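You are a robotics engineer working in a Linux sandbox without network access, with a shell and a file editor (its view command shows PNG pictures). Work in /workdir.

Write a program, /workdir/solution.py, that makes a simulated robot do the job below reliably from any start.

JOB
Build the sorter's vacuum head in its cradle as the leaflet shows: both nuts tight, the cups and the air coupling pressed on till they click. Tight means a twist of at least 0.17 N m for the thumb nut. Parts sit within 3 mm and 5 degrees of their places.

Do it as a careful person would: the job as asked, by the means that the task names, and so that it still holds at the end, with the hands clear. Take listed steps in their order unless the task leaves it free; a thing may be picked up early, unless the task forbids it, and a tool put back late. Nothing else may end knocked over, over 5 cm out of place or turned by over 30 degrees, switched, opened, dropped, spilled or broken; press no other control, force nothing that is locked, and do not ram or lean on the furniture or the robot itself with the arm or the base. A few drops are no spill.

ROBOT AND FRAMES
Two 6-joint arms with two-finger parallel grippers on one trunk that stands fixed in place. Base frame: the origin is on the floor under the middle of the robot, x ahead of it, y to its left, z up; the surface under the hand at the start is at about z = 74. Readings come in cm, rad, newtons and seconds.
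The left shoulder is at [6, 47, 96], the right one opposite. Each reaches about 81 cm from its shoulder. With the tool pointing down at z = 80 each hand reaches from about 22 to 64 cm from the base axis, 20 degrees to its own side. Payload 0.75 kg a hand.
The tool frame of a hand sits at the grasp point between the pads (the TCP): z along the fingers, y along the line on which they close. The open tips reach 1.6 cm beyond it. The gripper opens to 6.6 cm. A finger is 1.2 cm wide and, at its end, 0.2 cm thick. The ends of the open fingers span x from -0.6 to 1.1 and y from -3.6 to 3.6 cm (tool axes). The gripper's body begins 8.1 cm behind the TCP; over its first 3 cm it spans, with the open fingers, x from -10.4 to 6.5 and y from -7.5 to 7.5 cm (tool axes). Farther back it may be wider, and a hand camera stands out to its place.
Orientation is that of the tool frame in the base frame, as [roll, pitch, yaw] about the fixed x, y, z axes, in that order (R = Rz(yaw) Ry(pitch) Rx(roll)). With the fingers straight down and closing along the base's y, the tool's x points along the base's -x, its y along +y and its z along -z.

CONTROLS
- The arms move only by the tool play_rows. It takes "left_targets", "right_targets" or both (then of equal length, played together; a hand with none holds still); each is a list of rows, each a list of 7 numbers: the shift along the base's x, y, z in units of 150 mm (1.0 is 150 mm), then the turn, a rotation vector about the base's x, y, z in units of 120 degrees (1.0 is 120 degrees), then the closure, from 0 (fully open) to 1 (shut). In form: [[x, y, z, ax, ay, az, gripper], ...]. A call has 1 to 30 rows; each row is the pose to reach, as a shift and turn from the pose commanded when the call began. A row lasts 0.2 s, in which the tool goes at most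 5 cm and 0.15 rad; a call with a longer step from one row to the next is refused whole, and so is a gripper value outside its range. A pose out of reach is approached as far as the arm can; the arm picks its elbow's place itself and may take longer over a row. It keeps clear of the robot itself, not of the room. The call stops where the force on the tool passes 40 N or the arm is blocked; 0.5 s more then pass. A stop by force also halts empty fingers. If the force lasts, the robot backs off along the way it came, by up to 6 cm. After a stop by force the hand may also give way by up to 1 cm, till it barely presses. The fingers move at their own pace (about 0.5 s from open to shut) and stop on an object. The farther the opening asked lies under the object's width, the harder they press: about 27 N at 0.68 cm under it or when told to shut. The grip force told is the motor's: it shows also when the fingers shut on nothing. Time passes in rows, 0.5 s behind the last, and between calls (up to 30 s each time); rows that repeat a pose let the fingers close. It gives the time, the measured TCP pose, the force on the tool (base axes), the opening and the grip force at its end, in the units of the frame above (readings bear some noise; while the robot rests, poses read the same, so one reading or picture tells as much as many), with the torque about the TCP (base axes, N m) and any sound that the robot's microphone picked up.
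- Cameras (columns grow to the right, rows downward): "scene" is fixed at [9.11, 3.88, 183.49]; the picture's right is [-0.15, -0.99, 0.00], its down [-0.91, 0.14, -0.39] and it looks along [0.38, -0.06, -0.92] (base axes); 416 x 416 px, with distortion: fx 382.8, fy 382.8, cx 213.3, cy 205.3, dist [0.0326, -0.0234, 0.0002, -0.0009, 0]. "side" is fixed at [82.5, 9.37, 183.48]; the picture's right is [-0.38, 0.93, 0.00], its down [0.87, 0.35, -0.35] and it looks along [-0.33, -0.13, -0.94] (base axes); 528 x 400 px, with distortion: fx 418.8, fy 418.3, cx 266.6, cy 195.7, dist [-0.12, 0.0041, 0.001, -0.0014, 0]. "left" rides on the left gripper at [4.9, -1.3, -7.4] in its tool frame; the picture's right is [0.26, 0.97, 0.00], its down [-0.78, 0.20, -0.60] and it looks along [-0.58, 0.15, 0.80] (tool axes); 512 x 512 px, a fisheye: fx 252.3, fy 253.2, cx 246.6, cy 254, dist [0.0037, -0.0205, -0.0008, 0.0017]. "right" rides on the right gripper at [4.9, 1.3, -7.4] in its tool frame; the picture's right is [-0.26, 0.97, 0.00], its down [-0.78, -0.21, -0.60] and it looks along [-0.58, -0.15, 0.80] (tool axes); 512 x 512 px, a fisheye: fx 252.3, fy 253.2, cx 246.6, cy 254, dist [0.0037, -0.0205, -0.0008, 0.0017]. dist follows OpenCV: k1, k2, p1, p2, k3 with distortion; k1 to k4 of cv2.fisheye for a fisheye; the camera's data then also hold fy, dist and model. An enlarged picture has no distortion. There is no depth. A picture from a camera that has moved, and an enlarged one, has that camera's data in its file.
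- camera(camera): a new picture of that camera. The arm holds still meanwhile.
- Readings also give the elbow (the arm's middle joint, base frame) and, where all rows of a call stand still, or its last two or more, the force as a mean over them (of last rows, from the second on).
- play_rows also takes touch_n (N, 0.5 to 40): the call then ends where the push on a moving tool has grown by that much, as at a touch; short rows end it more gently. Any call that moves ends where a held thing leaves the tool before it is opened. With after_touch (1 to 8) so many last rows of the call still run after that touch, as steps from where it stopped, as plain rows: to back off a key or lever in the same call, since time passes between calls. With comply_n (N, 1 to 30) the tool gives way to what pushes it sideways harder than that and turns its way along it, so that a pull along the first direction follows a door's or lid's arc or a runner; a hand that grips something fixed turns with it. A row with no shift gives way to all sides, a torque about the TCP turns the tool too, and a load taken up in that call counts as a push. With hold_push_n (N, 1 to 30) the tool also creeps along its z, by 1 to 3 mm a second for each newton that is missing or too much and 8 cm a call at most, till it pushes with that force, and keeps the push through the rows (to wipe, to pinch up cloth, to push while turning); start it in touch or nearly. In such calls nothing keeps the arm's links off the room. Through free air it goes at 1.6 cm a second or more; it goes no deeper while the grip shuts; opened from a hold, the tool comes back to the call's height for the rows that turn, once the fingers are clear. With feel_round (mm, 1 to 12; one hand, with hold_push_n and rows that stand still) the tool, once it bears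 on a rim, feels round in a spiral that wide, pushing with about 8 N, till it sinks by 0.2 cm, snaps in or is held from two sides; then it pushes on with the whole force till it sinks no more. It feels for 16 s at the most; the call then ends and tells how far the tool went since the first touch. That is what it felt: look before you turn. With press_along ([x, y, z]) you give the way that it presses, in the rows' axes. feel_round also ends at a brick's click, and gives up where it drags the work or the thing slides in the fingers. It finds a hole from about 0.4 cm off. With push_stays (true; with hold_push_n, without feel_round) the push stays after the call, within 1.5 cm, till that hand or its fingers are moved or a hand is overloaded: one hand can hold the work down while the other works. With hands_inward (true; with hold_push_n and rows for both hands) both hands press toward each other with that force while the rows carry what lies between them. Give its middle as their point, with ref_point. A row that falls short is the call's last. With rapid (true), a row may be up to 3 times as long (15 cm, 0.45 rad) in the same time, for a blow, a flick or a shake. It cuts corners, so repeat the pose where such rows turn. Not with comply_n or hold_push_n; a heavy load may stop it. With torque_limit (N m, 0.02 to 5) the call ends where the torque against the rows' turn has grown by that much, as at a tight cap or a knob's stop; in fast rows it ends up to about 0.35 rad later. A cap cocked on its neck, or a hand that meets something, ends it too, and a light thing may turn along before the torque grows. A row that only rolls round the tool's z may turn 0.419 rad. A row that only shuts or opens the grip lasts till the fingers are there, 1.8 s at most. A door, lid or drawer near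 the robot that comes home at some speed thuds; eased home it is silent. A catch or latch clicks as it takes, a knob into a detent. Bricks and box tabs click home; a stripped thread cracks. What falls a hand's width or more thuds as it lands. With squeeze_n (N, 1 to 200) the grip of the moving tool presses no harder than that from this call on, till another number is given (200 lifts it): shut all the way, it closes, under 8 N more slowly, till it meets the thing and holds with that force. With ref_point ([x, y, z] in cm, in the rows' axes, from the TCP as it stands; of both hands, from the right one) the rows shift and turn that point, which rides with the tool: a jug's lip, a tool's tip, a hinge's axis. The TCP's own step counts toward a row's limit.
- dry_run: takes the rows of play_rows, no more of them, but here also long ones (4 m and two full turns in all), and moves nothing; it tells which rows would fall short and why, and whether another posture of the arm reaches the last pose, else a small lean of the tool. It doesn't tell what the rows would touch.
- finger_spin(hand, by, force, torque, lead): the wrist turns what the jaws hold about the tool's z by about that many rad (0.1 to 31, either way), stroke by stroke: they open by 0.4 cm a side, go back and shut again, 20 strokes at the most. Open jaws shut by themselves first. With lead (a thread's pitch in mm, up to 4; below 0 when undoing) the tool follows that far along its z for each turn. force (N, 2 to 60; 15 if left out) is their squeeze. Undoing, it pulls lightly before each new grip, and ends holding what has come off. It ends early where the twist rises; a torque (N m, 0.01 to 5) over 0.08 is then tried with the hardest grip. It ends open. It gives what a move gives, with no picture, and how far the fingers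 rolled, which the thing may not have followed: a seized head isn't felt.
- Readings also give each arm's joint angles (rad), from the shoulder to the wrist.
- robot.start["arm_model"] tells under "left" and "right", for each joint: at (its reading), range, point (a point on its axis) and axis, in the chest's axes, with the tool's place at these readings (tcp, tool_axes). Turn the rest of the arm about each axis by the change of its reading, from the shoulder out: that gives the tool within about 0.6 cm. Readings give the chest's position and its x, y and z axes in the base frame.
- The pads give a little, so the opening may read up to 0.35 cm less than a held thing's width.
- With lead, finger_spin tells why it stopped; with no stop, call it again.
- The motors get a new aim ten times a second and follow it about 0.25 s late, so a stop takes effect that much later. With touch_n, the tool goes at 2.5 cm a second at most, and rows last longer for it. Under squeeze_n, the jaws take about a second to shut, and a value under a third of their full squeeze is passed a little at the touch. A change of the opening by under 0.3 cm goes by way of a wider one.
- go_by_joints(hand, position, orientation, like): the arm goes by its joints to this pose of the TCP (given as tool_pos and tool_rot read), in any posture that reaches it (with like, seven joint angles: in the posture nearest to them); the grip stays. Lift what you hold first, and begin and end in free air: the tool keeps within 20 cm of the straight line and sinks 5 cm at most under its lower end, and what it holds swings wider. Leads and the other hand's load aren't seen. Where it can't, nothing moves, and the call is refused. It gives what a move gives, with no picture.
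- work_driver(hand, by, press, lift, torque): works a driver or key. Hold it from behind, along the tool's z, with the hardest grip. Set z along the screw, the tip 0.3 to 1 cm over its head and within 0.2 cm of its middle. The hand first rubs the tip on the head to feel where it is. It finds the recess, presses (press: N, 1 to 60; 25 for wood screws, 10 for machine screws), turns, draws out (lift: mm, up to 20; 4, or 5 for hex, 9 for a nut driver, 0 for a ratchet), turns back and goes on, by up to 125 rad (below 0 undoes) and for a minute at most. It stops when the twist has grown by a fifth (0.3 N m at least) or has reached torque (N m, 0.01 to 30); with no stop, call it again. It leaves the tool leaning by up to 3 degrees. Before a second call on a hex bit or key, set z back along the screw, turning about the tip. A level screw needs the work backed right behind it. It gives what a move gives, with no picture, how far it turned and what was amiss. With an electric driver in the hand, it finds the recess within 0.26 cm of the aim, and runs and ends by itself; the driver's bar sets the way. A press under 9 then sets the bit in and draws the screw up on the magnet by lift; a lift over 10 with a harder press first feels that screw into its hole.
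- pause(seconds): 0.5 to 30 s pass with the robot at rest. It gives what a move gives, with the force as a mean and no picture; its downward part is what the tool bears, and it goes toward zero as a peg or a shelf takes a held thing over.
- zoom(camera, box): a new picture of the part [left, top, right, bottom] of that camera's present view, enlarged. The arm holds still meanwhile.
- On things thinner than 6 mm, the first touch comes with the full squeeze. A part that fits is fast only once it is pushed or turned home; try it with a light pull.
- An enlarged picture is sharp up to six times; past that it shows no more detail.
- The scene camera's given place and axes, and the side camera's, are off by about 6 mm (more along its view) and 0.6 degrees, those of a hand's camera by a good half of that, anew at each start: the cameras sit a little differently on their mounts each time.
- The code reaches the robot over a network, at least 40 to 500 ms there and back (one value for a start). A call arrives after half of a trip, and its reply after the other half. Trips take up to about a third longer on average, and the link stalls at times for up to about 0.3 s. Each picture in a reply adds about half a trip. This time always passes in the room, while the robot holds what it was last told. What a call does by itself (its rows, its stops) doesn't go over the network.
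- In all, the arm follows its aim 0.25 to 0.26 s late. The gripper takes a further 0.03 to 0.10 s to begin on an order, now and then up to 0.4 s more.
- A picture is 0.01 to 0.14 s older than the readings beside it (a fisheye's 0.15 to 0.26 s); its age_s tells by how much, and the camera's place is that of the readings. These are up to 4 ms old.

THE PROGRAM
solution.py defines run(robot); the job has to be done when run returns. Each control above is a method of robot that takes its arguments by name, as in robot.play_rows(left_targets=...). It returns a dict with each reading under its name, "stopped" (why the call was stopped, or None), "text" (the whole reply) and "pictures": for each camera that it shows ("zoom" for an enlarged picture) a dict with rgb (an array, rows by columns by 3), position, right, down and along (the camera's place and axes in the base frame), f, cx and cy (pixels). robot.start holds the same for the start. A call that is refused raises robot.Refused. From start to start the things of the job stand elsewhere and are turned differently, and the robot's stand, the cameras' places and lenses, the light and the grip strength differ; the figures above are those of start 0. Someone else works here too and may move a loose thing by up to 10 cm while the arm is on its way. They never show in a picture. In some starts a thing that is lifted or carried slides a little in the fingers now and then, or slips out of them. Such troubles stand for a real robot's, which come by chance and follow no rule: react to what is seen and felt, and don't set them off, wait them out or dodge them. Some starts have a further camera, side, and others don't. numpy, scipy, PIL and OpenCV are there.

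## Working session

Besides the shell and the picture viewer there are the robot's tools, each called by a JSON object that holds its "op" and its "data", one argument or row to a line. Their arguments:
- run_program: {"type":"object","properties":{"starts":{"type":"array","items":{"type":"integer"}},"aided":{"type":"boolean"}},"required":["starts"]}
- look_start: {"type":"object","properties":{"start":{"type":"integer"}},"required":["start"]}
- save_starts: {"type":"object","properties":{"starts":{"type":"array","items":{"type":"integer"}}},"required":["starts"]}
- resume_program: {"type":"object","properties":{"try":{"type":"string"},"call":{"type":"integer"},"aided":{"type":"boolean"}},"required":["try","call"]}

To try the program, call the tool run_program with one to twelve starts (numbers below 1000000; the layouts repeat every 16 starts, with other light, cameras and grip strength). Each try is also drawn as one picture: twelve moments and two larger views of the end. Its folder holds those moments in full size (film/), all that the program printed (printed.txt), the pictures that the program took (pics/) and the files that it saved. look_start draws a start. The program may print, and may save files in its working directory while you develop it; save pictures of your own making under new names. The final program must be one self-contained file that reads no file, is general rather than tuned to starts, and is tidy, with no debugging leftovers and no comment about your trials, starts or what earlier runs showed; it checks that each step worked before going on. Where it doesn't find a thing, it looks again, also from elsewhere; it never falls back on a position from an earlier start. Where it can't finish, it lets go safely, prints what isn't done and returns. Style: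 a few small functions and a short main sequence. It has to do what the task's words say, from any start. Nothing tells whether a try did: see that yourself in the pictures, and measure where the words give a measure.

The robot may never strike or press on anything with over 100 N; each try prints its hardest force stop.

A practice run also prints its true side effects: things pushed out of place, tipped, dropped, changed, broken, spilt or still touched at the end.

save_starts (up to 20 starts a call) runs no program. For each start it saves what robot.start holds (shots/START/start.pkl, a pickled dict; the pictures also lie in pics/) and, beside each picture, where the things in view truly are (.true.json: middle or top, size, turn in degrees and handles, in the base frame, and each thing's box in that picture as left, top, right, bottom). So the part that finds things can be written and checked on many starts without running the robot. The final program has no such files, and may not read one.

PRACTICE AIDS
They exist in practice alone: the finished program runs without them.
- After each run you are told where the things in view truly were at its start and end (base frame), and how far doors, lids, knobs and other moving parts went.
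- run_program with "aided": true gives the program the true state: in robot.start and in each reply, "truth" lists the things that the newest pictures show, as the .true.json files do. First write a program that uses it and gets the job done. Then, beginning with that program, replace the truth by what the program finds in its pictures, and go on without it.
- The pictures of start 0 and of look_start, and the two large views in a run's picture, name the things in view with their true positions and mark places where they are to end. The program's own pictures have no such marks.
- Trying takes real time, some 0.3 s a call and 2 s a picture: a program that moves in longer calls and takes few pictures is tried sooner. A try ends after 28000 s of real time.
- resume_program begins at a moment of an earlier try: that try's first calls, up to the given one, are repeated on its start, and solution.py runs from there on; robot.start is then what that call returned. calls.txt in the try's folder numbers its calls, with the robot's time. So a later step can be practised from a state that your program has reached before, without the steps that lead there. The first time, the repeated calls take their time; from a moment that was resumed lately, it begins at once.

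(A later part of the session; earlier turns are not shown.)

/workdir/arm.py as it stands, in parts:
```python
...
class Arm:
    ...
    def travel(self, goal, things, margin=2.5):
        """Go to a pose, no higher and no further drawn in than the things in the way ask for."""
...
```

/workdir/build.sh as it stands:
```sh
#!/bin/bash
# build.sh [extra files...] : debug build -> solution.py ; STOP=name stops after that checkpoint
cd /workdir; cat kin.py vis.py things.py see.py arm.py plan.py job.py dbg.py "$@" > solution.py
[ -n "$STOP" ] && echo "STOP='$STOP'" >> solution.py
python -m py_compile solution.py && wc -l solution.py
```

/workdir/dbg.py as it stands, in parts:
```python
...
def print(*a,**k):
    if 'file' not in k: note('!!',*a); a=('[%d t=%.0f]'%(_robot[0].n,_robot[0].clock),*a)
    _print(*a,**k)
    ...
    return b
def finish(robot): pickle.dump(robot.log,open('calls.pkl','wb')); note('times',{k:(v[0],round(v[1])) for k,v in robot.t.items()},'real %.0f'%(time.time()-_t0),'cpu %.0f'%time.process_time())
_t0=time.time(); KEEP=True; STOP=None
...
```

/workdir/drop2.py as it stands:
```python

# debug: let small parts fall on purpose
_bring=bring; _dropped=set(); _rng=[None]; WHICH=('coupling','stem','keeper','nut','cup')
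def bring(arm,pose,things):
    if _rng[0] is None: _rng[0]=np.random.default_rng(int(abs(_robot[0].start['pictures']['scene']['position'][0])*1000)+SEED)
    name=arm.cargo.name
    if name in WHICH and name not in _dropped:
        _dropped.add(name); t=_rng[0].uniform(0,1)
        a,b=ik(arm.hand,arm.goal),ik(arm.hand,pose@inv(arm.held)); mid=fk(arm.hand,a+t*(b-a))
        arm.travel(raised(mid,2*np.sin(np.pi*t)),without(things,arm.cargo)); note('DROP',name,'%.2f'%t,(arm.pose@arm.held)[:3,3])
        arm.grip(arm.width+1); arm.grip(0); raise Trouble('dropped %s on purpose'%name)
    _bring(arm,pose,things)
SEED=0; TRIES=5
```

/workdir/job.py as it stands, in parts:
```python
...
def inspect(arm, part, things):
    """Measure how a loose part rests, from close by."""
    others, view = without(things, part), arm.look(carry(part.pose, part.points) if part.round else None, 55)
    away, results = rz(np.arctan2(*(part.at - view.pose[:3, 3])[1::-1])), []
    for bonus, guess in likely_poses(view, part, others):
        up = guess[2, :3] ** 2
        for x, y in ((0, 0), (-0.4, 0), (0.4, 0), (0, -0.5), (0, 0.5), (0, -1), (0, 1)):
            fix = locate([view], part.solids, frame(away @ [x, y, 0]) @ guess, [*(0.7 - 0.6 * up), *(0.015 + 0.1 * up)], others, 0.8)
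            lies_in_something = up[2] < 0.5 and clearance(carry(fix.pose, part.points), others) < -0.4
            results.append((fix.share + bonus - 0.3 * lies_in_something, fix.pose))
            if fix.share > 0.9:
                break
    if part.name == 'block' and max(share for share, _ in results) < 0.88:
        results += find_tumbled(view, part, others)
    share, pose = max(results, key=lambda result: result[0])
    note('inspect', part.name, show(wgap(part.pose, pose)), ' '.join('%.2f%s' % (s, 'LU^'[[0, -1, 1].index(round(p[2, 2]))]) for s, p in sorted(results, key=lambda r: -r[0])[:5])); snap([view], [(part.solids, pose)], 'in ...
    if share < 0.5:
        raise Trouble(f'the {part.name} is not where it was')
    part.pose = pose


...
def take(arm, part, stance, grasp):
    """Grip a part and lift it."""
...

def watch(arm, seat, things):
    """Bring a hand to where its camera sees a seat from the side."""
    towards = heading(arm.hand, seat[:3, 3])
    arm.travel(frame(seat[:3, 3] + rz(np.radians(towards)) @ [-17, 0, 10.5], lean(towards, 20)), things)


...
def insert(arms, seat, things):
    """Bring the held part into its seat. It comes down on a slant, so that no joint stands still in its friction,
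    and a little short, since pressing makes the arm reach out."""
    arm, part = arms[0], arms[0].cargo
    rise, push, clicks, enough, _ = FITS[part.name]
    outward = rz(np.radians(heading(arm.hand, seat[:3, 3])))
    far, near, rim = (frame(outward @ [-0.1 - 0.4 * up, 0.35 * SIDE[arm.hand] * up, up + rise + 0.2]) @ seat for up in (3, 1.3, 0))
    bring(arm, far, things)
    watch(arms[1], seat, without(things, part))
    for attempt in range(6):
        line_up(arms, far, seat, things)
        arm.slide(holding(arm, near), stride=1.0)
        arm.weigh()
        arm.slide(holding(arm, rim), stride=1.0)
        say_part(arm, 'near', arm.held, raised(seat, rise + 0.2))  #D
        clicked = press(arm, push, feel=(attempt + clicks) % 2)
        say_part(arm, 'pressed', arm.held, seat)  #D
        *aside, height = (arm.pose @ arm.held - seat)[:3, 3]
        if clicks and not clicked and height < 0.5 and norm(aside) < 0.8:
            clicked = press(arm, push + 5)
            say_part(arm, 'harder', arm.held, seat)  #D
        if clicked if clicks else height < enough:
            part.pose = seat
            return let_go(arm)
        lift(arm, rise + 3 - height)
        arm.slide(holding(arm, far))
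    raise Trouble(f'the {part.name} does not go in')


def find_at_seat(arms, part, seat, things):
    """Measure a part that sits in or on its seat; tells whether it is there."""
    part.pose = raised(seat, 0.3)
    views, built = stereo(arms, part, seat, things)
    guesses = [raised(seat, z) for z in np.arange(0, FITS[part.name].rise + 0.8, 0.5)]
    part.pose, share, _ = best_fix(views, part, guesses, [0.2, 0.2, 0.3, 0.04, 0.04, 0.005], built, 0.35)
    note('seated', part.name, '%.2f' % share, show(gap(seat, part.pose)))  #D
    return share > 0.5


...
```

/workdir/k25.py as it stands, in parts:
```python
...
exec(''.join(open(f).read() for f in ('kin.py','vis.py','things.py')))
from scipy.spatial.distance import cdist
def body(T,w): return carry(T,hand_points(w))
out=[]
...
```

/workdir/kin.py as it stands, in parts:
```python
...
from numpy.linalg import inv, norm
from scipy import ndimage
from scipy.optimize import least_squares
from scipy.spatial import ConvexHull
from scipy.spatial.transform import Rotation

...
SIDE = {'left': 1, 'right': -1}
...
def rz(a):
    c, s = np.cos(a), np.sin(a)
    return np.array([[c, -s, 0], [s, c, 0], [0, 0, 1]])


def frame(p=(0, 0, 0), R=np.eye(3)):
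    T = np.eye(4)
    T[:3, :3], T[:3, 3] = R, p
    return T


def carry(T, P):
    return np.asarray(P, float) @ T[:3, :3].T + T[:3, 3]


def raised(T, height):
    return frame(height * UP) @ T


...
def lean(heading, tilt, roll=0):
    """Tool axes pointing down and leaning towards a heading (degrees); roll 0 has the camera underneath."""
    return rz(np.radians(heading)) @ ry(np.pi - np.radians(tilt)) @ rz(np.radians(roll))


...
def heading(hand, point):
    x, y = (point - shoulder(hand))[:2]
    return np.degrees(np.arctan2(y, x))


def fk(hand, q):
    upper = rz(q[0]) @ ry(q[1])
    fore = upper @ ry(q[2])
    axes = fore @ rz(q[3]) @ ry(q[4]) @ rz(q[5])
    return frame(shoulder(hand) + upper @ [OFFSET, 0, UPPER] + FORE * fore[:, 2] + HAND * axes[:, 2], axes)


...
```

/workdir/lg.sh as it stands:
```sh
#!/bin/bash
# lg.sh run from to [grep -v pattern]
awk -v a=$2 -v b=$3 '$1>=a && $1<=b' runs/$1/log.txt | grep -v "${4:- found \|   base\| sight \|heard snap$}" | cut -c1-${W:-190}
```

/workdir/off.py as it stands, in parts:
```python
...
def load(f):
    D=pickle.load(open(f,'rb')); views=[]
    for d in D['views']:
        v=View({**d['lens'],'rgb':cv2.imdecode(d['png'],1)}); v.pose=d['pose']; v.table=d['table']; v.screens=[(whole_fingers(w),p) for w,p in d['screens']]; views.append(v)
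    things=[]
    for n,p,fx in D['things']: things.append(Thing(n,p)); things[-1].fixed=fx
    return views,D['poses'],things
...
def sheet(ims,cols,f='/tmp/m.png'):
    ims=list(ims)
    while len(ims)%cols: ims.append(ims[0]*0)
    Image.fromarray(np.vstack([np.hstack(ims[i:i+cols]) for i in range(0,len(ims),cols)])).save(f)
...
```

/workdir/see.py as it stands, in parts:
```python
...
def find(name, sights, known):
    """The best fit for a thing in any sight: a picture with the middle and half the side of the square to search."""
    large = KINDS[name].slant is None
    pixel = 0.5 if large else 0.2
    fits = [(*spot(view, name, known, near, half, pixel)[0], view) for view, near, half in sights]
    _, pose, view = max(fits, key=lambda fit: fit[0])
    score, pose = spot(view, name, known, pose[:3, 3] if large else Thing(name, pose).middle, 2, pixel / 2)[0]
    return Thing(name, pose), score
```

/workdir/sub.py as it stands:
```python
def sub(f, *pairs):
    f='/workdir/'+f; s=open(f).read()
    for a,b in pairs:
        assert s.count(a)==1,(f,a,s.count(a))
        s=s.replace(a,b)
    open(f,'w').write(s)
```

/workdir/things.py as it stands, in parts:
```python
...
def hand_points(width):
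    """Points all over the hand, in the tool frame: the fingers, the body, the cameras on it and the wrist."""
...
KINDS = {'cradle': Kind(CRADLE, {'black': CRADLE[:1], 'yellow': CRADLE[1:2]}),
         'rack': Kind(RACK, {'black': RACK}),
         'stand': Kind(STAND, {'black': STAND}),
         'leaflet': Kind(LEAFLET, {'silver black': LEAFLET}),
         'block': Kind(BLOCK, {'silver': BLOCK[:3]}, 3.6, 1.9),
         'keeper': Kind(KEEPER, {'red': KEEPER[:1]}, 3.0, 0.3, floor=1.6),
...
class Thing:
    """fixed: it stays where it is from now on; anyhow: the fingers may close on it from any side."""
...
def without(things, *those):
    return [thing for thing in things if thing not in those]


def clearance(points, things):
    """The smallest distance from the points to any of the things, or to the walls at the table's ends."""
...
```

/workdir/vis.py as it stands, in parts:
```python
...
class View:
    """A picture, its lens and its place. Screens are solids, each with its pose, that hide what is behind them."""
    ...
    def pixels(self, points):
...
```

```bash
cd /workdir && export OMP_NUM_THREADS=1 && cat sub.py && python - <<'E'
from sub import sub
sub('job.py',
("""            lies_in_something = up[2] < 0.5 and clearance(carry(fix.pose, part.points), others) < -0.4
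            results.append((fix.share + bonus - 0.3 * lies_in_something, fix.pose))
""","""            lies_in_something = up[2] < 0.5 and clearance(carry(fix.pose, part.points), others) < -0.4
            off_the_table = part.round * max(abs(fix.pose - guess)[2, 3] - 0.35, 0)
            results.append((fix.share + bonus - 0.3 * lies_in_something - off_the_table, fix.pose))
"""),
('''def watch(arm, seat, things):
    """Bring a hand to where its camera sees a seat from the side."""
    towards = heading(arm.hand, seat[:3, 3])
    arm.travel(frame(seat[:3, 3] + rz(np.radians(towards)) @ [-17, 0, 10.5], lean(towards, 20)), things)
''','''def watch(arm, seat, things, beside=()):
    """Bring a hand to where its camera sees a seat from the side, clear of the poses that the other hand will take."""
    towards = heading(arm.hand, seat[:3, 3])
    for back in (17, 19, 21, 23):
        pose = frame(seat[:3, 3] + rz(np.radians(towards)) @ [-back, 0, 10.5], lean(towards, 20))
        if all(cdist(carry(pose, hand_points(6.6)), carry(other, hand_points(3))).min() > 4 for other in beside):
            break
    arm.travel(pose, things)
'''),
("    watch(arms[1], seat, without(things, part))\n","    watch(arms[1], seat, without(things, part), [pose @ inv(arm.held) for pose in (far, seat)])\n"))
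sub('kin.py',("from scipy import ndimage\n",""),("from scipy.spatial.transform","from scipy.spatial.distance import cdist\nfrom scipy.spatial.transform"))
sub('see.py',("    return Thing(name, pose), score\n","    return Thing(name, pose), score + KINDS[name].doubt * (pose[2, 2] < 0.9)\n"))
E
grep -n ndimage kin.py vis.py things.py see.py arm.py plan.py job.py dbg.py
cat > k26.py <<'E'
exec(open('off.py').read())
import re
for f in sorted(glob.glob('runs/042_start[16]/log.txt')+glob.glob('runs/041_start3[0189]/log.txt')):
    L={n:o for n,k,kw,o in pickle.load(open(f.replace('log.txt','calls.pkl'),'rb'))}
    for l in open(f):
        m=re.match(r'\s*(\d+)\s+\d+ route (\w+) .* (left|right) tilt.*-> \[(.*?)\] \[(.*?)\] True',l)
        if not m: continue
        at=np.array(m.group(4).split(),float); q=np.radians(np.array(m.group(5).split(),float)); h=m.group(3); o='left' if h=='right' else 'right'
        T=fk(h,q); t=heading(o,at); d=[]
        for back in (17,19,21,23):
            pose=frame(at+rz(np.radians(t))@[-back,0,10.5],lean(t,20))
            d.append(min(cdist(carry(pose,hand_points(6.6)),carry(raised(T,z),hand_points(3))).min() for z in (0,5)))
        if d[0]<5: print(f[5:17],m.group(1),m.group(2),h,np.round(d,1))
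E
python k26.py
```

```text
def sub(f, *pairs):
    f='/workdir/'+f; s=open(f).read()
    for a,b in pairs:
        assert s.count(a)==1,(f,a,s.count(a))
        s=s.replace(a,b)
    open(f,'w').write(s)
041_start30/ 116 stem right [4.9 6.1 7.7 9.4]
041_start39/ 341 nut left [2.  2.6 4.  5.1]
042_start1/l 110 coupling right [ 5.   7.   9.  10.3]
042_start1/l 224 stem right [4.9 6.2 7.9 9.7]
042_start1/l 264 stem right [2.  1.7 2.4 4.1]
042_start1/l 266 stem right [2.  1.7 2.4 4.1]
042_start1/l 320 stem right [2.  1.7 2.4 4.1]
042_start6/l 305 stem right [1.9 1.8 2.6 4.4]
042_start6/l 360 stem right [1.9 1.8 2.6 4.4]
042_start6/l 432 stem right [1.9 1.8 2.6 4.4]
042_start6/l 504 stem right [1.9 1.8 2.6 4.4]
042_start6/l 575 stem right [1.9 1.8 2.6 4.4]
```

```bash
cd /workdir && export OMP_NUM_THREADS=1 && sed -i 's/for back in (17,19,21,23):/for tt in (0,10,20,30):/; s/pose=frame(at+rz(np.radians(t))@\[-back,0,10.5\],lean(t,20))/u=t-SIDE[o]*tt; pose=frame(at+rz(np.radians(u))@[-17,0,10.5],lean(u,20)); assert reachable(o,pose)/' k26.py && python k26.py
```

```text
041_start30/ 116 stem right [4.9 5.4 6.2 7.3]
041_start39/ 341 nut left [2.  4.7 5.4 6.2]
042_start1/l 110 coupling right [5.  6.2 7.5 8.6]
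042_start1/l 224 stem right [4.9 5.  5.4 6.2]
042_start1/l 264 stem right [2.  3.6 4.9 5.6]
042_start1/l 266 stem right [2.  3.6 4.9 5.6]
042_start1/l 320 stem right [2.  3.6 4.9 5.6]
042_start6/l 305 stem right [1.9 3.8 5.4 6.1]
042_start6/l 360 stem right [1.9 3.8 5.4 6.1]
042_start6/l 432 stem right [1.9 3.8 5.4 6.1]
042_start6/l 504 stem right [1.9 3.8 5.4 6.1]
042_start6/l 575 stem right [1.9 3.8 5.4 6.1]
```

```bash
cd /workdir && python - <<'E'
from sub import sub
sub('job.py',
('''    towards = heading(arm.hand, seat[:3, 3])
    for back in (17, 19, 21, 23):
        pose = frame(seat[:3, 3] + rz(np.radians(towards)) @ [-back, 0, 10.5], lean(towards, 20))
        if all(cdist(carry(pose, hand_points(6.6)), carry(other, hand_points(3))).min() > 4 for other in beside):
''','''    for towards in heading(arm.hand, seat[:3, 3]) - SIDE[arm.hand] * np.array([0, 20, 35]):
        pose = frame(seat[:3, 3] + rz(np.radians(towards)) @ [-17, 0, 10.5], lean(towards, 20))
        if all(cdist(carry(pose, hand_points(6.6)), carry(other, hand_points(3))).min() > 4 for other in beside):
'''))
sub('drop2.py',("WHICH=('coupling','stem','keeper','nut','cup')","WHICH=('stem','keeper','nut','cup')"),("t=_rng[0].uniform(0,1)","t=_rng[0].uniform(0,0.7)"),("SEED=0","SEED=1"))
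E
./build.sh drop2.py
```

```text
1617 solution.py
```

{"op": "run_program", "data": {
  "starts": [1,5,6,10,11,12,13,14]
}}

```text
start 1: the program ran to its end; ended at 847 s after 381 calls; force stops 0; side effects: none; picture: runs/043_start1/film.png
truly, at the start (base frame, cm): manifold block middle [38.5, 10.1, 76.4], turned -155.0 degrees; brass stem middle [63.0, -23.0, 77.3], turned -90.0 degrees; brass stem middle [63.0, -27.5, 77.3], turned -90.0 degrees; brass stem middle [63.0, -32.0, 77.3], turned -90.0 degrees; brass stem middle [63.0, -36.5, 77.3], turned -90.0 degrees; keeper plate middle [63.0, 33.0, 75.8], turned -90.0 degrees; suction cup middle [67.9, -15.8, 75.3], turned -117.0 degrees; suction cup middle [48.8, -10.1, 75.3], turned -94.0 degrees; suction cup middle [60.0, -47.9, 75.3], turned -33.0 degrees; suction cup middle [72.5, -28.1, 75.3], turned -12.0 degrees; thumb nut middle [41.8, -21.5, 75.1], turned -39.0 degrees; thumb nut middle [42.4, -10.4, 75.1], turned -20.0 degrees; air coupling middle [31.7, -29.0, 76.1], turned 118.0 degrees
truly, at the end (base frame, cm): manifold block middle [59.1, 0.1, 77.6], turned -90.0 degrees; brass stem middle [57.1, -2.2, 78.9], turned -80.0 degrees; brass stem middle [57.1, 2.4, 78.9], turned -130.0 degrees; brass stem middle [57.1, 7.0, 78.9], turned -140.0 degrees; brass stem middle [63.9, -37.6, 76.5], turned -72.0 degrees; keeper plate middle [63.0, 33.0, 75.8], turned -90.0 degrees; suction cup middle [67.9, -15.8, 75.3], turned -117.0 degrees; suction cup middle [48.8, -10.1, 75.3], turned -94.0 degrees; suction cup middle [60.0, -47.9, 75.3], turned -33.0 degrees; suction cup middle [72.5, -28.1, 75.3], turned -12.0 degrees; thumb nut middle [41.8, -21.5, 75.1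], turned -39.0 degrees; thumb nut middle [42.4, -10.4, 75.1], turned -20.0 degrees; air coupling middle [61.5, 0.1, 78.8], turned -63.0 degrees
[106 t=237] dropped stem on purpose; trying again
[210 t=456] the stem is not where it was; trying again
[239 t=518] the stem is not where it was; trying again
[286 t=626] the stem is not where it was; trying again
[333 t=737] the stem is not where it was; trying again
[380 t=839] The vacuum head is not finished: the stem is not where it was.

start 5: the program ran to its end; ended at 640 s after 389 calls; force stops 0; side effects: none; picture: runs/043_start5/film.png
truly, at the start (base frame, cm): manifold block middle [41.5, 30.0, 76.4], turned 61.0 degrees; brass stem middle [63.0, -23.0, 77.3], turned -90.0 degrees; brass stem middle [63.0, -27.5, 77.3], turned -90.0 degrees; brass stem middle [63.0, -32.0, 77.3], turned -90.0 degrees; brass stem middle [63.0, -36.5, 77.3], turned -90.0 degrees; keeper plate middle [63.0, 33.0, 75.8], turned -90.0 degrees; suction cup middle [48.1, -19.4, 75.3], turned -18.0 degrees; suction cup middle [41.7, -45.2, 75.3], turned -107.0 degrees; suction cup middle [40.8, -10.7, 75.3], turned 96.0 degrees; suction cup middle [49.7, -33.8, 75.3], turned -75.0 degrees; thumb nut middle [46.1, -40.0, 75.1], turned -41.0 degrees; thumb nut middle [46.1, -13.1, 75.1], turned 159.0 degrees; air coupling middle [55.4, -43.4, 76.1], turned 148.0 degrees
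truly, at the end (base frame, cm): manifold block middle [58.9, 0.0, 77.6], turned -90.0 degrees; brass stem middle [64.2, -7.9, 75.4], turned 141.0 degrees; brass stem middle [57.0, 6.9, 78.9], turned 10.0 degrees; brass stem middle [56.9, 2.3, 78.9], turned 10.0 degrees; brass stem middle [57.0, -2.3, 78.9], turned -57.0 degrees; keeper plate middle [63.0, 33.0, 75.8], turned -90.0 degrees; suction cup middle [48.1, -19.4, 75.3], turned -18.0 degrees; suction cup middle [41.7, -45.2, 75.3], turned -107.0 degrees; suction cup middle [40.8, -10.7, 75.3], turned 96.0 degrees; suction cup middle [49.7, -33.8, 75.3], turned -75.0 degrees; thumb nut middle [46.1, -40.0, 75.1], turned -41.0 degrees; thumb nut middle [46.1, -13.1, 75.1], turned 159.0 degrees; air coupling middle [61.3, 0.0, 78.8], turned -84.0 degrees
[122 t=214] dropped stem on purpose; trying again
[228 t=380] no way to take the stem to its place; trying again
[257 t=423] no way to take the stem to its place; trying again
[301 t=492] no way to take the stem to its place; trying again
[345 t=564] no way to take the stem to its place; trying again
[389 t=640] The vacuum head is not finished: no stem is to be seen.

start 6: the program ran to its end; ended at 1640 s after 871 calls; force stops 0; side effects: none; picture: runs/043_start6/film.png
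truly, at the start (base frame, cm): manifold block middle [42.3, 18.1, 76.4], turned 73.0 degrees; brass stem middle [63.0, -23.0, 77.3], turned -90.0 degrees; brass stem middle [63.0, -27.5, 77.3], turned -90.0 degrees; brass stem middle [63.0, -32.0, 77.3], turned -90.0 degrees; brass stem middle [63.0, -36.5, 77.3], turned -90.0 degrees; keeper plate middle [63.0, 33.0, 75.8], turned -90.0 degrees; suction cup middle [50.1, -23.0, 75.3], turned -25.0 degrees; suction cup middle [50.4, -10.0, 75.3], turned -132.0 degrees; suction cup middle [72.6, -27.3, 75.3], turned -110.0 degrees; suction cup middle [33.2, -24.7, 75.3], turned -83.0 degrees; thumb nut middle [69.8, -18.5, 75.1], turned -6.0 degrees; thumb nut middle [54.6, -42.3, 75.1], turned 77.0 degrees; air coupling middle [64.5, -47.0, 74.9], turned -176.0 degrees
truly, at the end (base frame, cm): manifold block middle [59.1, 0.1, 77.6], turned -90.0 degrees; brass stem middle [57.1, -2.2, 78.9], turned -79.0 degrees; brass stem middle [57.1, 2.4, 78.9], turned -94.0 degrees; brass stem middle [57.1, 7.0, 78.9], turned -124.0 degrees; brass stem middle [57.1, -6.8, 78.9], turned -111.0 degrees; keeper plate middle [57.0, 0.0, 78.0], turned -90.0 degrees; suction cup middle [57.1, 7.0, 81.9], turned -101.0 degrees; suction cup middle [57.1, -2.2, 81.9], turned -102.0 degrees; suction cup middle [57.1, 2.4, 81.9], turned -81.0 degrees; suction cup middle [57.1, -6.8, 81.9], turned 137.0 degrees; thumb nut middle [57.1, -11.7, 79.4], turned 0.0 degrees; thumb nut middle [57.1, 11.9, 79.4], turned 121.0 degrees; air coupling middle [61.5, 0.1, 78.8], turned 26.0 degrees
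[139 t=277] dropped stem on purpose; trying again
[335 t=649] dropped keeper on purpose; trying again
[399 t=763] dropped nut on purpose; trying again
[717 t=1352] dropped cup on purpose; trying again
[866 t=1625] The vacuum head is built.

start 10: the program ran to its end; ended at 631 s after 388 calls; force stops 0; side effects: none; picture: runs/043_start10/film.png
truly, at the start (base frame, cm): manifold block middle [43.7, 28.2, 76.4], turned -86.0 degrees; brass stem middle [63.0, -23.0, 77.3], turned -90.0 degrees; brass stem middle [63.0, -27.5, 77.3], turned -90.0 degrees; brass stem middle [63.0, -32.0, 77.3], turned -90.0 degrees; brass stem middle [63.0, -36.5, 77.3], turned -90.0 degrees; keeper plate middle [63.0, 33.0, 75.8], turned -90.0 degrees; suction cup middle [36.2, -15.4, 75.3], turned 95.0 degrees; suction cup middle [50.7, 2.2, 75.3], turned 87.0 degrees; suction cup middle [40.6, -4.5, 75.3], turned 146.0 degrees; suction cup middle [53.3, -24.9, 75.3], turned -172.0 degrees; thumb nut middle [46.8, -2.7, 75.1], turned -95.0 degrees; thumb nut middle [75.8, -27.8, 75.1], turned -164.0 degrees; air coupling middle [42.5, -39.0, 76.1], turned 16.0 degrees; leaflet middle [77.6, 6.1, 87.3], turned -92.0 degrees
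truly, at the end (base frame, cm): manifold block middle [59.1, 0.0, 77.6], turned -90.0 degrees; brass stem middle [64.2, -6.0, 75.3], turned 105.0 degrees; brass stem middle [57.0, 6.9, 78.9], turned 12.0 degrees; brass stem middle [57.1, 2.4, 78.9], turned 9.0 degrees; brass stem middle [57.1, -2.3, 78.9], turned -40.0 degrees; keeper plate middle [63.0, 33.0, 75.8], turned -90.0 degrees; suction cup middle [36.2, -15.4, 75.3], turned 95.0 degrees; suction cup middle [50.7, 2.2, 75.3], turned 87.0 degrees; suction cup middle [40.6, -4.5, 75.3], turned 146.0 degrees; suction cup middle [53.3, -24.9, 75.3], turned -172.0 degrees; thumb nut middle [46.8, -2.7, 75.1], turned -95.0 degrees; thumb nut middle [75.8, -27.8, 75.1], turned -164.0 degrees; air coupling middle [61.5, 0.0, 78.8], turned 158.0 degrees
[107 t=190] dropped stem on purpose; trying again
[227 t=372] no way to take the stem to its place; trying again
[256 t=416] no way to take the stem to its place; trying again
[300 t=483] no way to take the stem to its place; trying again
[344 t=556] no way to take the stem to its place; trying again
[388 t=631] The vacuum head is not finished: no way to take the stem to its place.

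start 11: the program ran to its end; ended at 680 s after 398 calls; force stops 0; side effects: none; picture: runs/043_start11/film.png
truly, at the start (base frame, cm): manifold block middle [41.1, 28.7, 76.4], turned 134.0 degrees; brass stem middle [63.0, -23.0, 77.3], turned -90.0 degrees; brass stem middle [63.0, -27.5, 77.3], turned -90.0 degrees; brass stem middle [63.0, -32.0, 77.3], turned -90.0 degrees; brass stem middle [63.0, -36.5, 77.3], turned -90.0 degrees; keeper plate middle [63.0, 33.0, 75.8], turned -90.0 degrees; suction cup middle [68.3, -32.7, 75.3], turned -43.0 degrees; suction cup middle [42.1, 3.9, 75.3], turned 33.0 degrees; suction cup middle [40.0, -16.9, 75.3], turned -156.0 degrees; suction cup middle [56.8, -19.2, 75.3], turned -36.0 degrees; thumb nut middle [32.8, -22.2, 75.1], turned 40.0 degrees; thumb nut middle [74.9, -36.2, 75.1], turned 114.0 degrees; air coupling middle [46.9, -8.3, 76.1], turned -12.0 degrees
truly, at the end (base frame, cm): manifold block middle [59.1, 0.0, 77.6], turned -90.0 degrees; brass stem middle [64.2, -7.6, 75.4], turned -102.0 degrees; brass stem middle [57.1, 7.0, 78.9], turned 12.0 degrees; brass stem middle [57.1, 2.4, 78.9], turned 10.0 degrees; brass stem middle [57.1, -2.3, 78.9], turned -37.0 degrees; keeper plate middle [63.0, 33.0, 75.8], turned -90.0 degrees; suction cup middle [68.3, -32.7, 75.3], turned -43.0 degrees; suction cup middle [42.1, 3.9, 75.3], turned 33.0 degrees; suction cup middle [40.0, -16.9, 75.3], turned -156.0 degrees; suction cup middle [56.8, -19.2, 75.3], turned -36.0 degrees; thumb nut middle [32.8, -22.2, 75.1], turned 40.0 degrees; thumb nut middle [74.9, -36.2, 75.1], turned 114.0 degrees; air coupling middle [61.5, 0.0, 78.8], turned 28.0 degrees
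[120 t=211] dropped stem on purpose; trying again
[237 t=411] no way to take the stem to its place; trying again
[266 t=455] no way to take the stem to its place; trying again
[310 t=526] no way to take the stem to its place; trying again
[354 t=601] no way to take the stem to its place; trying again
[398 t=680] The vacuum head is not finished: no way to take the stem to its place.

start 12: the program ran to its end; ended at 1212 s after 672 calls; force stops 0; side effects: none; picture: runs/043_start12/film.png
truly, at the start (base frame, cm): manifold block middle [38.8, 40.4, 76.4], turned 24.0 degrees; brass stem middle [63.0, -23.0, 77.3], turned -90.0 degrees; brass stem middle [63.0, -27.5, 77.3], turned -90.0 degrees; brass stem middle [63.0, -32.0, 77.3], turned -90.0 degrees; brass stem middle [63.0, -36.5, 77.3], turned -90.0 degrees; keeper plate middle [63.0, 33.0, 75.8], turned -90.0 degrees; suction cup middle [44.5, -36.9, 75.3], turned -28.0 degrees; suction cup middle [52.2, -32.8, 75.3], turned 84.0 degrees; suction cup middle [72.9, -40.6, 75.3], turned 78.0 degrees; suction cup middle [73.7, -47.1, 75.3], turned -66.0 degrees; thumb nut middle [45.1, -8.4, 75.1], turned 136.0 degrees; thumb nut middle [54.3, -25.9, 75.1], turned -144.0 degrees; air coupling middle [58.4, -19.1, 76.1], turned 110.0 degrees
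truly, at the end (base frame, cm): manifold block middle [59.0, -0.1, 77.6], turned -90.0 degrees; brass stem middle [57.0, -2.4, 78.9], turned -17.0 degrees; brass stem middle [57.0, 6.8, 78.9], turned 3.0 degrees; brass stem middle [57.0, 2.2, 78.9], turned 10.0 degrees; brass stem middle [57.0, -7.0, 78.9], turned -58.0 degrees; keeper plate middle [61.2, 14.4, 76.0], turned -91.0 degrees; suction cup middle [44.5, -36.9, 75.3], turned -28.0 degrees; suction cup middle [52.2, -32.8, 75.3], turned 84.0 degrees; suction cup middle [72.9, -40.6, 75.3], turned 78.0 degrees; suction cup middle [73.7, -47.1, 75.3], turned -66.0 degrees; thumb nut middle [57.1, 11.7, 79.4], turned -121.0 degrees; air coupling middle [61.4, -0.1, 78.8], turned 159.0 degrees
[121 t=234] dropped stem on purpose; trying again
[259 t=487] dropped keeper on purpose; trying again
[300 t=556] dropped nut on purpose; trying again
[492 t=914] no nut is to be seen; trying again
[540 t=996] no nut is to be seen; trying again
[584 t=1068] no nut is to be seen; trying again
[628 t=1140] no nut is to be seen; trying again
[672 t=1212] The vacuum head is not finished: no nut is to be seen.

start 13: the program ran to its end; ended at 1439 s after 849 calls; force stops 0; side effects: none; picture: runs/043_start13/film.png
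truly, at the start (base frame, cm): manifold block middle [42.1, 20.3, 76.4], turned 4.0 degrees; brass stem middle [63.0, -27.5, 77.3], turned -90.0 degrees; brass stem middle [63.0, -32.0, 77.3], turned -90.0 degrees; brass stem middle [63.0, -36.5, 77.3], turned -90.0 degrees; keeper plate middle [63.0, 33.0, 75.8], turned -90.0 degrees; suction cup middle [40.0, -21.7, 75.3], turned -165.0 degrees; suction cup middle [58.6, -45.2, 75.3], turned 58.0 degrees; suction cup middle [38.4, -47.8, 75.3], turned -23.0 degrees; suction cup middle [49.0, -46.2, 75.3], turned -165.0 degrees; thumb nut middle [55.8, -35.1, 75.1], turned -23.0 degrees; thumb nut middle [50.7, -37.1, 75.1], turned -31.0 degrees; air coupling middle [47.7, -12.1, 76.1], turned -100.0 degrees
truly, at the end (base frame, cm): manifold block middle [58.9, -0.1, 77.6], turned -90.0 degrees; brass stem middle [56.9, -7.0, 78.9], turned -10.0 degrees; brass stem middle [56.9, 6.8, 78.9], turned 9.0 degrees; brass stem middle [56.9, 2.2, 78.9], turned 12.0 degrees; brass stem middle [56.9, -2.4, 78.9], turned -32.0 degrees; keeper plate middle [56.9, -0.1, 78.0], turned -90.0 degrees; suction cup middle [56.9, 6.8, 81.9], turned -41.0 degrees; suction cup middle [56.9, -2.4, 81.9], turned 54.0 degrees; suction cup middle [56.9, -7.0, 81.9], turned -142.0 degrees; suction cup middle [56.9, 2.2, 81.9], turned 5.0 degrees; thumb nut middle [56.9, 11.7, 79.4], turned 9.0 degrees; thumb nut middle [56.9, -11.9, 79.4], turned -55.0 degrees; air coupling middle [61.3, -0.1, 78.8], turned -12.0 degrees
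[121 t=212] dropped stem on purpose; trying again
[282 t=480] dropped keeper on purpose; trying again
[349 t=588] dropped nut on purpose; trying again
[715 t=1184] dropped cup on purpose; trying again
[846 t=1426] The vacuum head is built.

start 14: the program ran to its end; ended at 737 s after 391 calls; force stops 0; side effects: none; picture: runs/043_start14/film.png
truly, at the start (base frame, cm): manifold block middle [39.6, 22.7, 76.4], turned -136.0 degrees; brass stem middle [63.0, -23.0, 77.3], turned -90.0 degrees; brass stem middle [63.0, -27.5, 77.3], turned -90.0 degrees; brass stem middle [63.0, -32.0, 77.3], turned -90.0 degrees; brass stem middle [63.0, -36.5, 77.3], turned -90.0 degrees; keeper plate middle [63.0, 33.0, 75.8], turned -90.0 degrees; suction cup middle [45.7, -48.5, 75.3], turned 15.0 degrees; suction cup middle [65.0, -13.7, 75.3], turned -78.0 degrees; suction cup middle [40.6, 6.9, 75.3], turned -76.0 degrees; suction cup middle [36.9, -39.2, 75.3], turned 80.0 degrees; thumb nut middle [47.3, -11.5, 75.1], turned -161.0 degrees; thumb nut middle [45.3, -38.1, 75.1], turned -73.0 degrees; air coupling middle [38.5, -11.2, 76.1], turned 47.0 degrees
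truly, at the end (base frame, cm): manifold block middle [59.0, 0.1, 77.6], turned -90.0 degrees; brass stem middle [66.3, -2.4, 75.1], turned 142.0 degrees; brass stem middle [57.0, 7.0, 78.9], turned 11.0 degrees; brass stem middle [57.1, -2.2, 78.9], turned -50.0 degrees; brass stem middle [57.0, 2.3, 78.9], turned -140.0 degrees; keeper plate middle [63.0, 33.0, 75.8], turned -90.0 degrees; suction cup middle [45.7, -48.5, 75.3], turned 15.0 degrees; suction cup middle [65.0, -13.7, 75.3], turned -78.0 degrees; suction cup middle [40.6, 6.9, 75.3], turned -76.0 degrees; suction cup middle [36.9, -39.2, 75.3], turned 80.0 degrees; thumb nut middle [47.3, -11.5, 75.1], turned -161.0 degrees; thumb nut middle [45.3, -38.1, 75.1], turned -73.0 degrees; air coupling middle [61.4, 0.1, 78.8], turned 47.0 degrees
[106 t=192] dropped stem on purpose; trying again
[211 t=376] no way to take the stem to its place; trying again
[242 t=432] no way to take the stem to its place; trying again
[291 t=528] no way to take the stem to its place; trying again
[340 t=624] no way to take the stem to its place; trying again
[389 t=722] The vacuum head is not finished: no way to take the stem to its place.
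```

```bash
cd /workdir; for s in 1 5 10 11 14; do grep -h "DROP\|found stem" runs/043_start$s/log.txt | sed -n '5p;$p' | cut -c1-100; done; python - <<'E'
import glob,json,cv2,numpy as np
from PIL import Image
exec(open('off.py').read())
ims=[]
for s,at in ((1,(63.9,-37.6,76.5)),(5,(64.2,-7.9,75.4)),(10,(64.2,-6,75.3)),(11,(64.2,-7.6,75.4)),(14,(66.3,-2.4,75.1)),(12,(60,12,76))):
    fs=sorted(glob.glob(f'runs/043_start{s}/pics/*_zoom.json'),key=lambda f:int(os.path.basename(f).split('_')[0]))[-18:]
    best=None
    for f in fs:
        d=json.load(open(f)); d['rgb']=np.array(Image.open(f[:-4]+'png').convert('RGB'))
        if d['position'][2]<150: continue
        v=View(d); uv=v.pixels(np.array(at)); sc=-norm(uv-v.size/2)+100*(d['position'][0]>50)
        if best is None or sc>best[0]: best=(sc,d['rgb'],uv)
    _,im,uv=best; k=2.2 if s!=12 else 1.2
    ims.append(cv2.warpAffine(im,np.array([[k,0,220-k*uv[0]],[0,k,220-k*uv[1]]]),(440,440),flags=cv2.INTER_CUBIC))
sheet(ims,3)
E
```

```text
 104  234 DROP stem 0.02 [ 62.72 -35.37  79.82]
 378  823 found stem [ 60.46 -38.63  74.69] 0.74 up -0.1 yaw -165
 120  211 DROP stem 0.50 [58.41 -7.93 78.37]
 389  640 found stem [62.9 -7.3 74.4] 0.22 up 1.0 yaw 0
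 105  189 DROP stem 0.56 [57.23 -5.66 78.76]
 388  631 found stem [60.58 -5.5  74.69] 0.77 up -0.1 yaw 180
 118  209 DROP stem 0.49 [57.97 -8.47 78.83]
 398  680 found stem [61.78 -7.4  74.69] 0.66 up -0.1 yaw 180
 104  190 DROP stem 0.64 [57.01 -3.18 79.44]
 386  703 found stem [63.8 -2.1 74.4] 0.44 up 1.0 yaw 0
```

View /tmp/m.png

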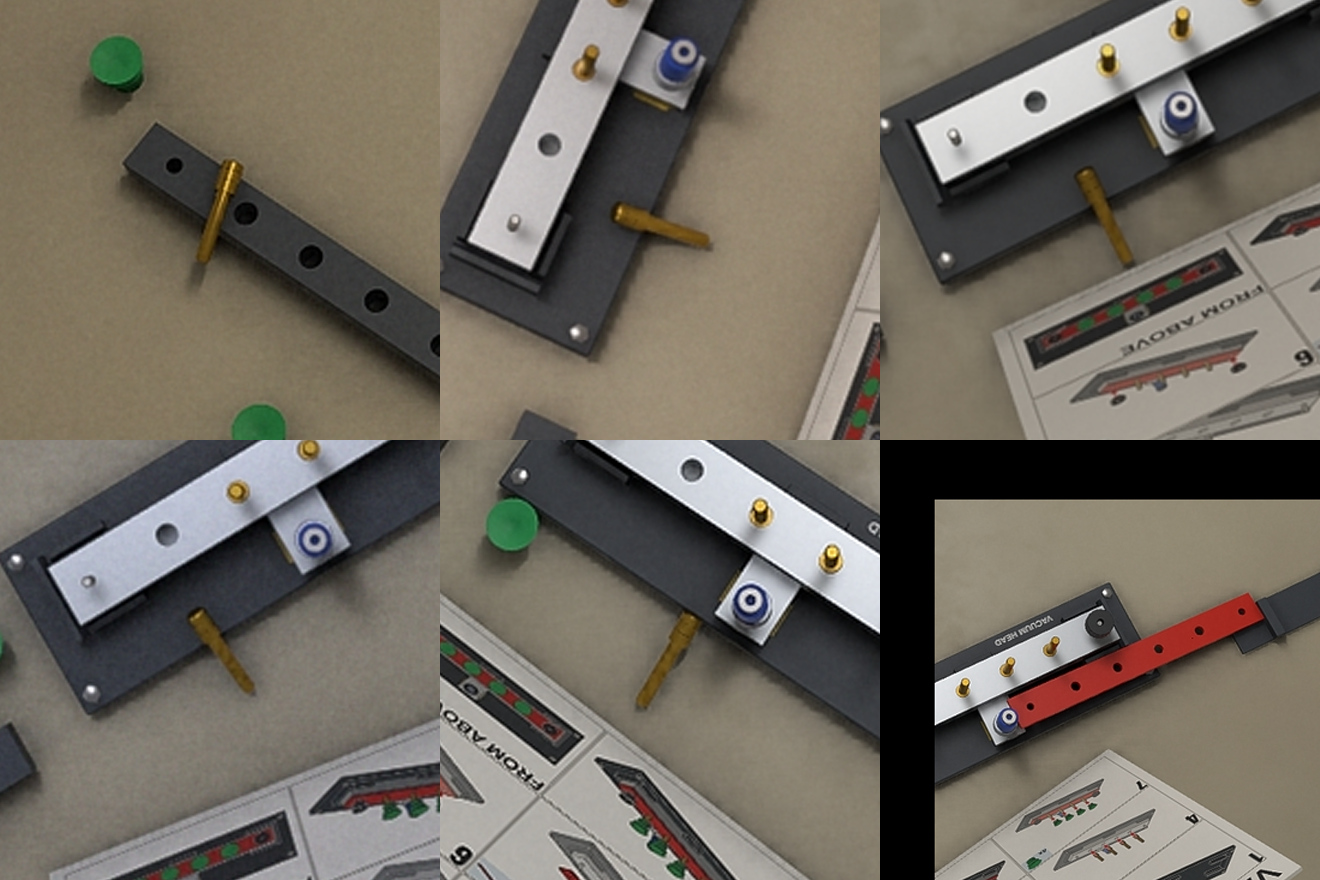

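```bash
cd /workdir && W=150 ./lg.sh 043_start12 255 330 " found \(cup\|stem\)" | head -30; W=150 ./lg.sh 043_start12 330 500 " found \(cup\|stem\)\|stroke\|base\|straddle" | head -40; ls runs/043_start12/o02[67]*jpg
```

```text
 255  480 shut l [0.18 -0.03 -0.12 | -0.1 -0.5 -0.2] F [3 1 1] w 2.94 
 257  485 DROP keeper 0.66 [60.76 11.29 85.88]
 259  487 !! dropped keeper on purpose; trying again
 268  509    base 0.77 [0.11 0.20 0.04 | -0.0 0.0 -0.0]
 268  509    base 0.89 [0.14 0.02 0.04 | -0.0 0.0 0.0]
 268  509 seated keeper 0.60 [-0.03 -0.22 0.01 | 1.3 0.0 -0.0]
 288  523 found nut [ 54.2 -26.   74. ] 0.85 up 1.0 yaw 0
 288  523 found nut [45.2 -8.6 74. ] 0.83 up 1.0 yaw 0
 288  523 == done keeper real 637
 288  523 route nut [45.2 -8.6 74. ] left tilt 30 [-56.  64.  46.   4.  41.  -8.] -> [56.71 11.3  78.86] [-36.  45.  73.   6.  32. -10.] True 2.2
 291  541 inspect nut [-0.61 -0.03 -0.02 | 0.8 0.5 0.0] 1.04^ 0.98^ 0.43L 0.42L 0.41L
 295  547 down l [-0.25 0.21 -0.39 | 0.8 0.6 -0.2] F [-7 10  3] w 3.9 
 296  549 shut l [-0.08 0.06 -0.28 | 0.1 0.1 0.1] F [0 1 1] w 2.38 
 298  554 DROP nut 0.64 [53.8   4.55 84.12]
 300  556 heard thud, thud
 300  556 !! dropped nut on purpose; trying again
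 311  580    base 0.55 [0.23 0.26 0.07 | 0.0 -0.0 -0.0]
 311  580    base 0.50 [0.18 0.13 0.04 | 0.0 0.1 0.0]
 311  580 seated nut 0.16 [0.23 -0.18 0.82 | -1.8 -1.4 0.0]
 332  594 found nut [ 54.2 -25.9  74. ] 0.85 up 1.0 yaw 0
 332  594 found nut [84.6 16.6 74. ] 0.37 up 1.0 yaw 0
 350  636 found nut [ 54.2 -25.9  74. ] 0.85 up 1.0 yaw 0
 350  636 found nut [84.6 16.6 74. ] 0.37 up 1.0 yaw 0
 350  636 route nut [ 54.2 -25.9  74. ] right tilt 0 [24. 49. 69. -0. 61.  4.] -> [39.  0. 74.] [55. 61. 46. -0. 73.  5.] False 3.4
 352  652 inspect nut [-0.35 -0.42 -0.20 | 0.5 0.1 0.0] 1.03^ 0.97^ 0.40U 0.40U 0.40U
 356  659 down r [0.06 0.02 0.13 | 0.0 -0.2 -0.1] F [-4 -1  2] w 3.9 
 357  660 shut r [0.08 0.05 0.13 | 0.2 -0.2 0.0] F [-2 -1  2] w 2.3 
 361  668 put r [-0.05 0.02 -0.13 | -0.1 -0.1 -0.0] F [0 0 6] w 2.3 
 365  673 route nut [39.  0. 74.] left tilt 15 [-55.  49.  72.   2.  45.  -7.] -> [56.71 11.3  78.86] [-35.  55.  50.  -2.  61.   6.] True 1.8
 370  689 inspect nut [-0.08 0.30 -0.06 | 0.5 0.5 -30.0] 0.94^ 0.93^ 0.93^ 0.93^ 0.93^
 374  697 down l [-0.09 0.00 -0.05 | 0.0 -0.0 -0.0] F [ 1 -1  1] w 3.9 
 375  698 shut l [-0.12 0.01 -0.08 | -0.0 0.1 0.1] F [ 0 -3  5] w 2.24 
 381  710 line_up 0.58 [-0.00 -0.23 -0.03 | 0.5 -1.1 -0.3]
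 383  715 near l [-0.02 -0.08 0.04 | -0.1 -0.1 0.3] F [-10   0   1] w 2.24 
 385  718 pressed l [0.03 -0.01 0.01 | 0.0 -0.4 0.0] F [-6 -1 -1] w 2.24 
 391  723 seated nut 0.85 [-0.02 0.02 0.63 | 1.1 0.1 -0.0]
 485  908 firm [0.29 0.35 0.3  0.47 0.35 0.32 0.3  0.17 0.26 0.35 0.43 0.52]
 492  914 seated nut 0.82 [-0.01 0.02 -0.01 | 0.5 0.2 -0.0]
 492  914 == done nut real 1081
 492  914 !! no nut is to be seen; trying again
runs/043_start12/o0268_measure.jpg
```

```bash
cd /workdir && grep -h " seated " runs/04[123]_*/log.txt runs/03[046]_*/log.txt | python -c "
import sys,re,numpy as np,collections
D=collections.defaultdict(list)
for l in sys.stdin:
    m=re.search(r'seated (\w+) (\S+)',l); D[m.group(1)].append(float(m.group(2)))
for k,v in sorted(D.items()):
    v=np.sort(v); print(k,len(v),'low',v[v<0.5][-8:],'high',v[v>=0.5][:16],np.median(v))
"; grep -h " line_up " runs/04[123]_*/log.txt | awk '{print $4}' | sort -n | head -30 | tr '\n' ' '
```

```text
block 65 low [0.37 0.38 0.39 0.39 0.39 0.4  0.4  0.4 ] high [0.9  0.9  0.9  0.91 0.91 0.91 0.91 0.91 0.92 0.92 0.92 0.92 0.93 0.93
 0.93 0.93] 0.93
coupling 71 low [0.14 0.17 0.17 0.19 0.19 0.19 0.19 0.19] high [0.67 0.69 0.73 0.74 0.75 0.76 0.79 0.83 0.83 0.85 0.86 0.86 0.86 0.86
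 0.87 0.87] 0.88
cup 200 low [0.11 0.11 0.11 0.12 0.12 0.12 0.12 0.12] high [0.55 0.67 0.68 0.68 0.69 0.73 0.73 0.74 0.75 0.76 0.77 0.77 0.77 0.77
 0.77 0.77] 0.87
keeper 52 low [0.25 0.28 0.28 0.29 0.29 0.29 0.43 0.44] high [0.6  0.82 0.82 0.82 0.82 0.82 0.83 0.83 0.83 0.83 0.84 0.84 0.85 0.85
 0.86 0.86] 0.86
nut 189 low [0.16 0.16 0.18 0.19 0.28 0.29 0.29 0.32] high [0.54 0.58 0.59 0.61 0.61 0.62 0.62 0.63 0.64 0.64 0.64 0.65 0.66 0.66
 0.66 0.66] 0.75
stem 283 low [0.21 0.22 0.22 0.22 0.24 0.25 0.25 0.25] high [0.79 0.81 0.83 0.84 0.85 0.86 0.86 0.87 0.87 0.87 0.87 0.87 0.87 0.87
 0.87 0.87] 0.92
0.44 0.53 0.55 0.57 0.58 0.61 0.62 0.62 0.64 0.65 0.66 0.66 0.66 0.66 0.67 0.67 0.68 0.69 0.69 0.69 0.70 0.70 0.70 0.70 0.71 0.71 0.71 0.71 0.71 0.71 
```

```bash
cd /workdir && python - <<'E'
from sub import sub
sub('job.py',("    return share > 0.5\n","    return share > (0.45 if part.round else 0.7)\n"))
E
./build.sh
```

```text
1604 solution.py
```

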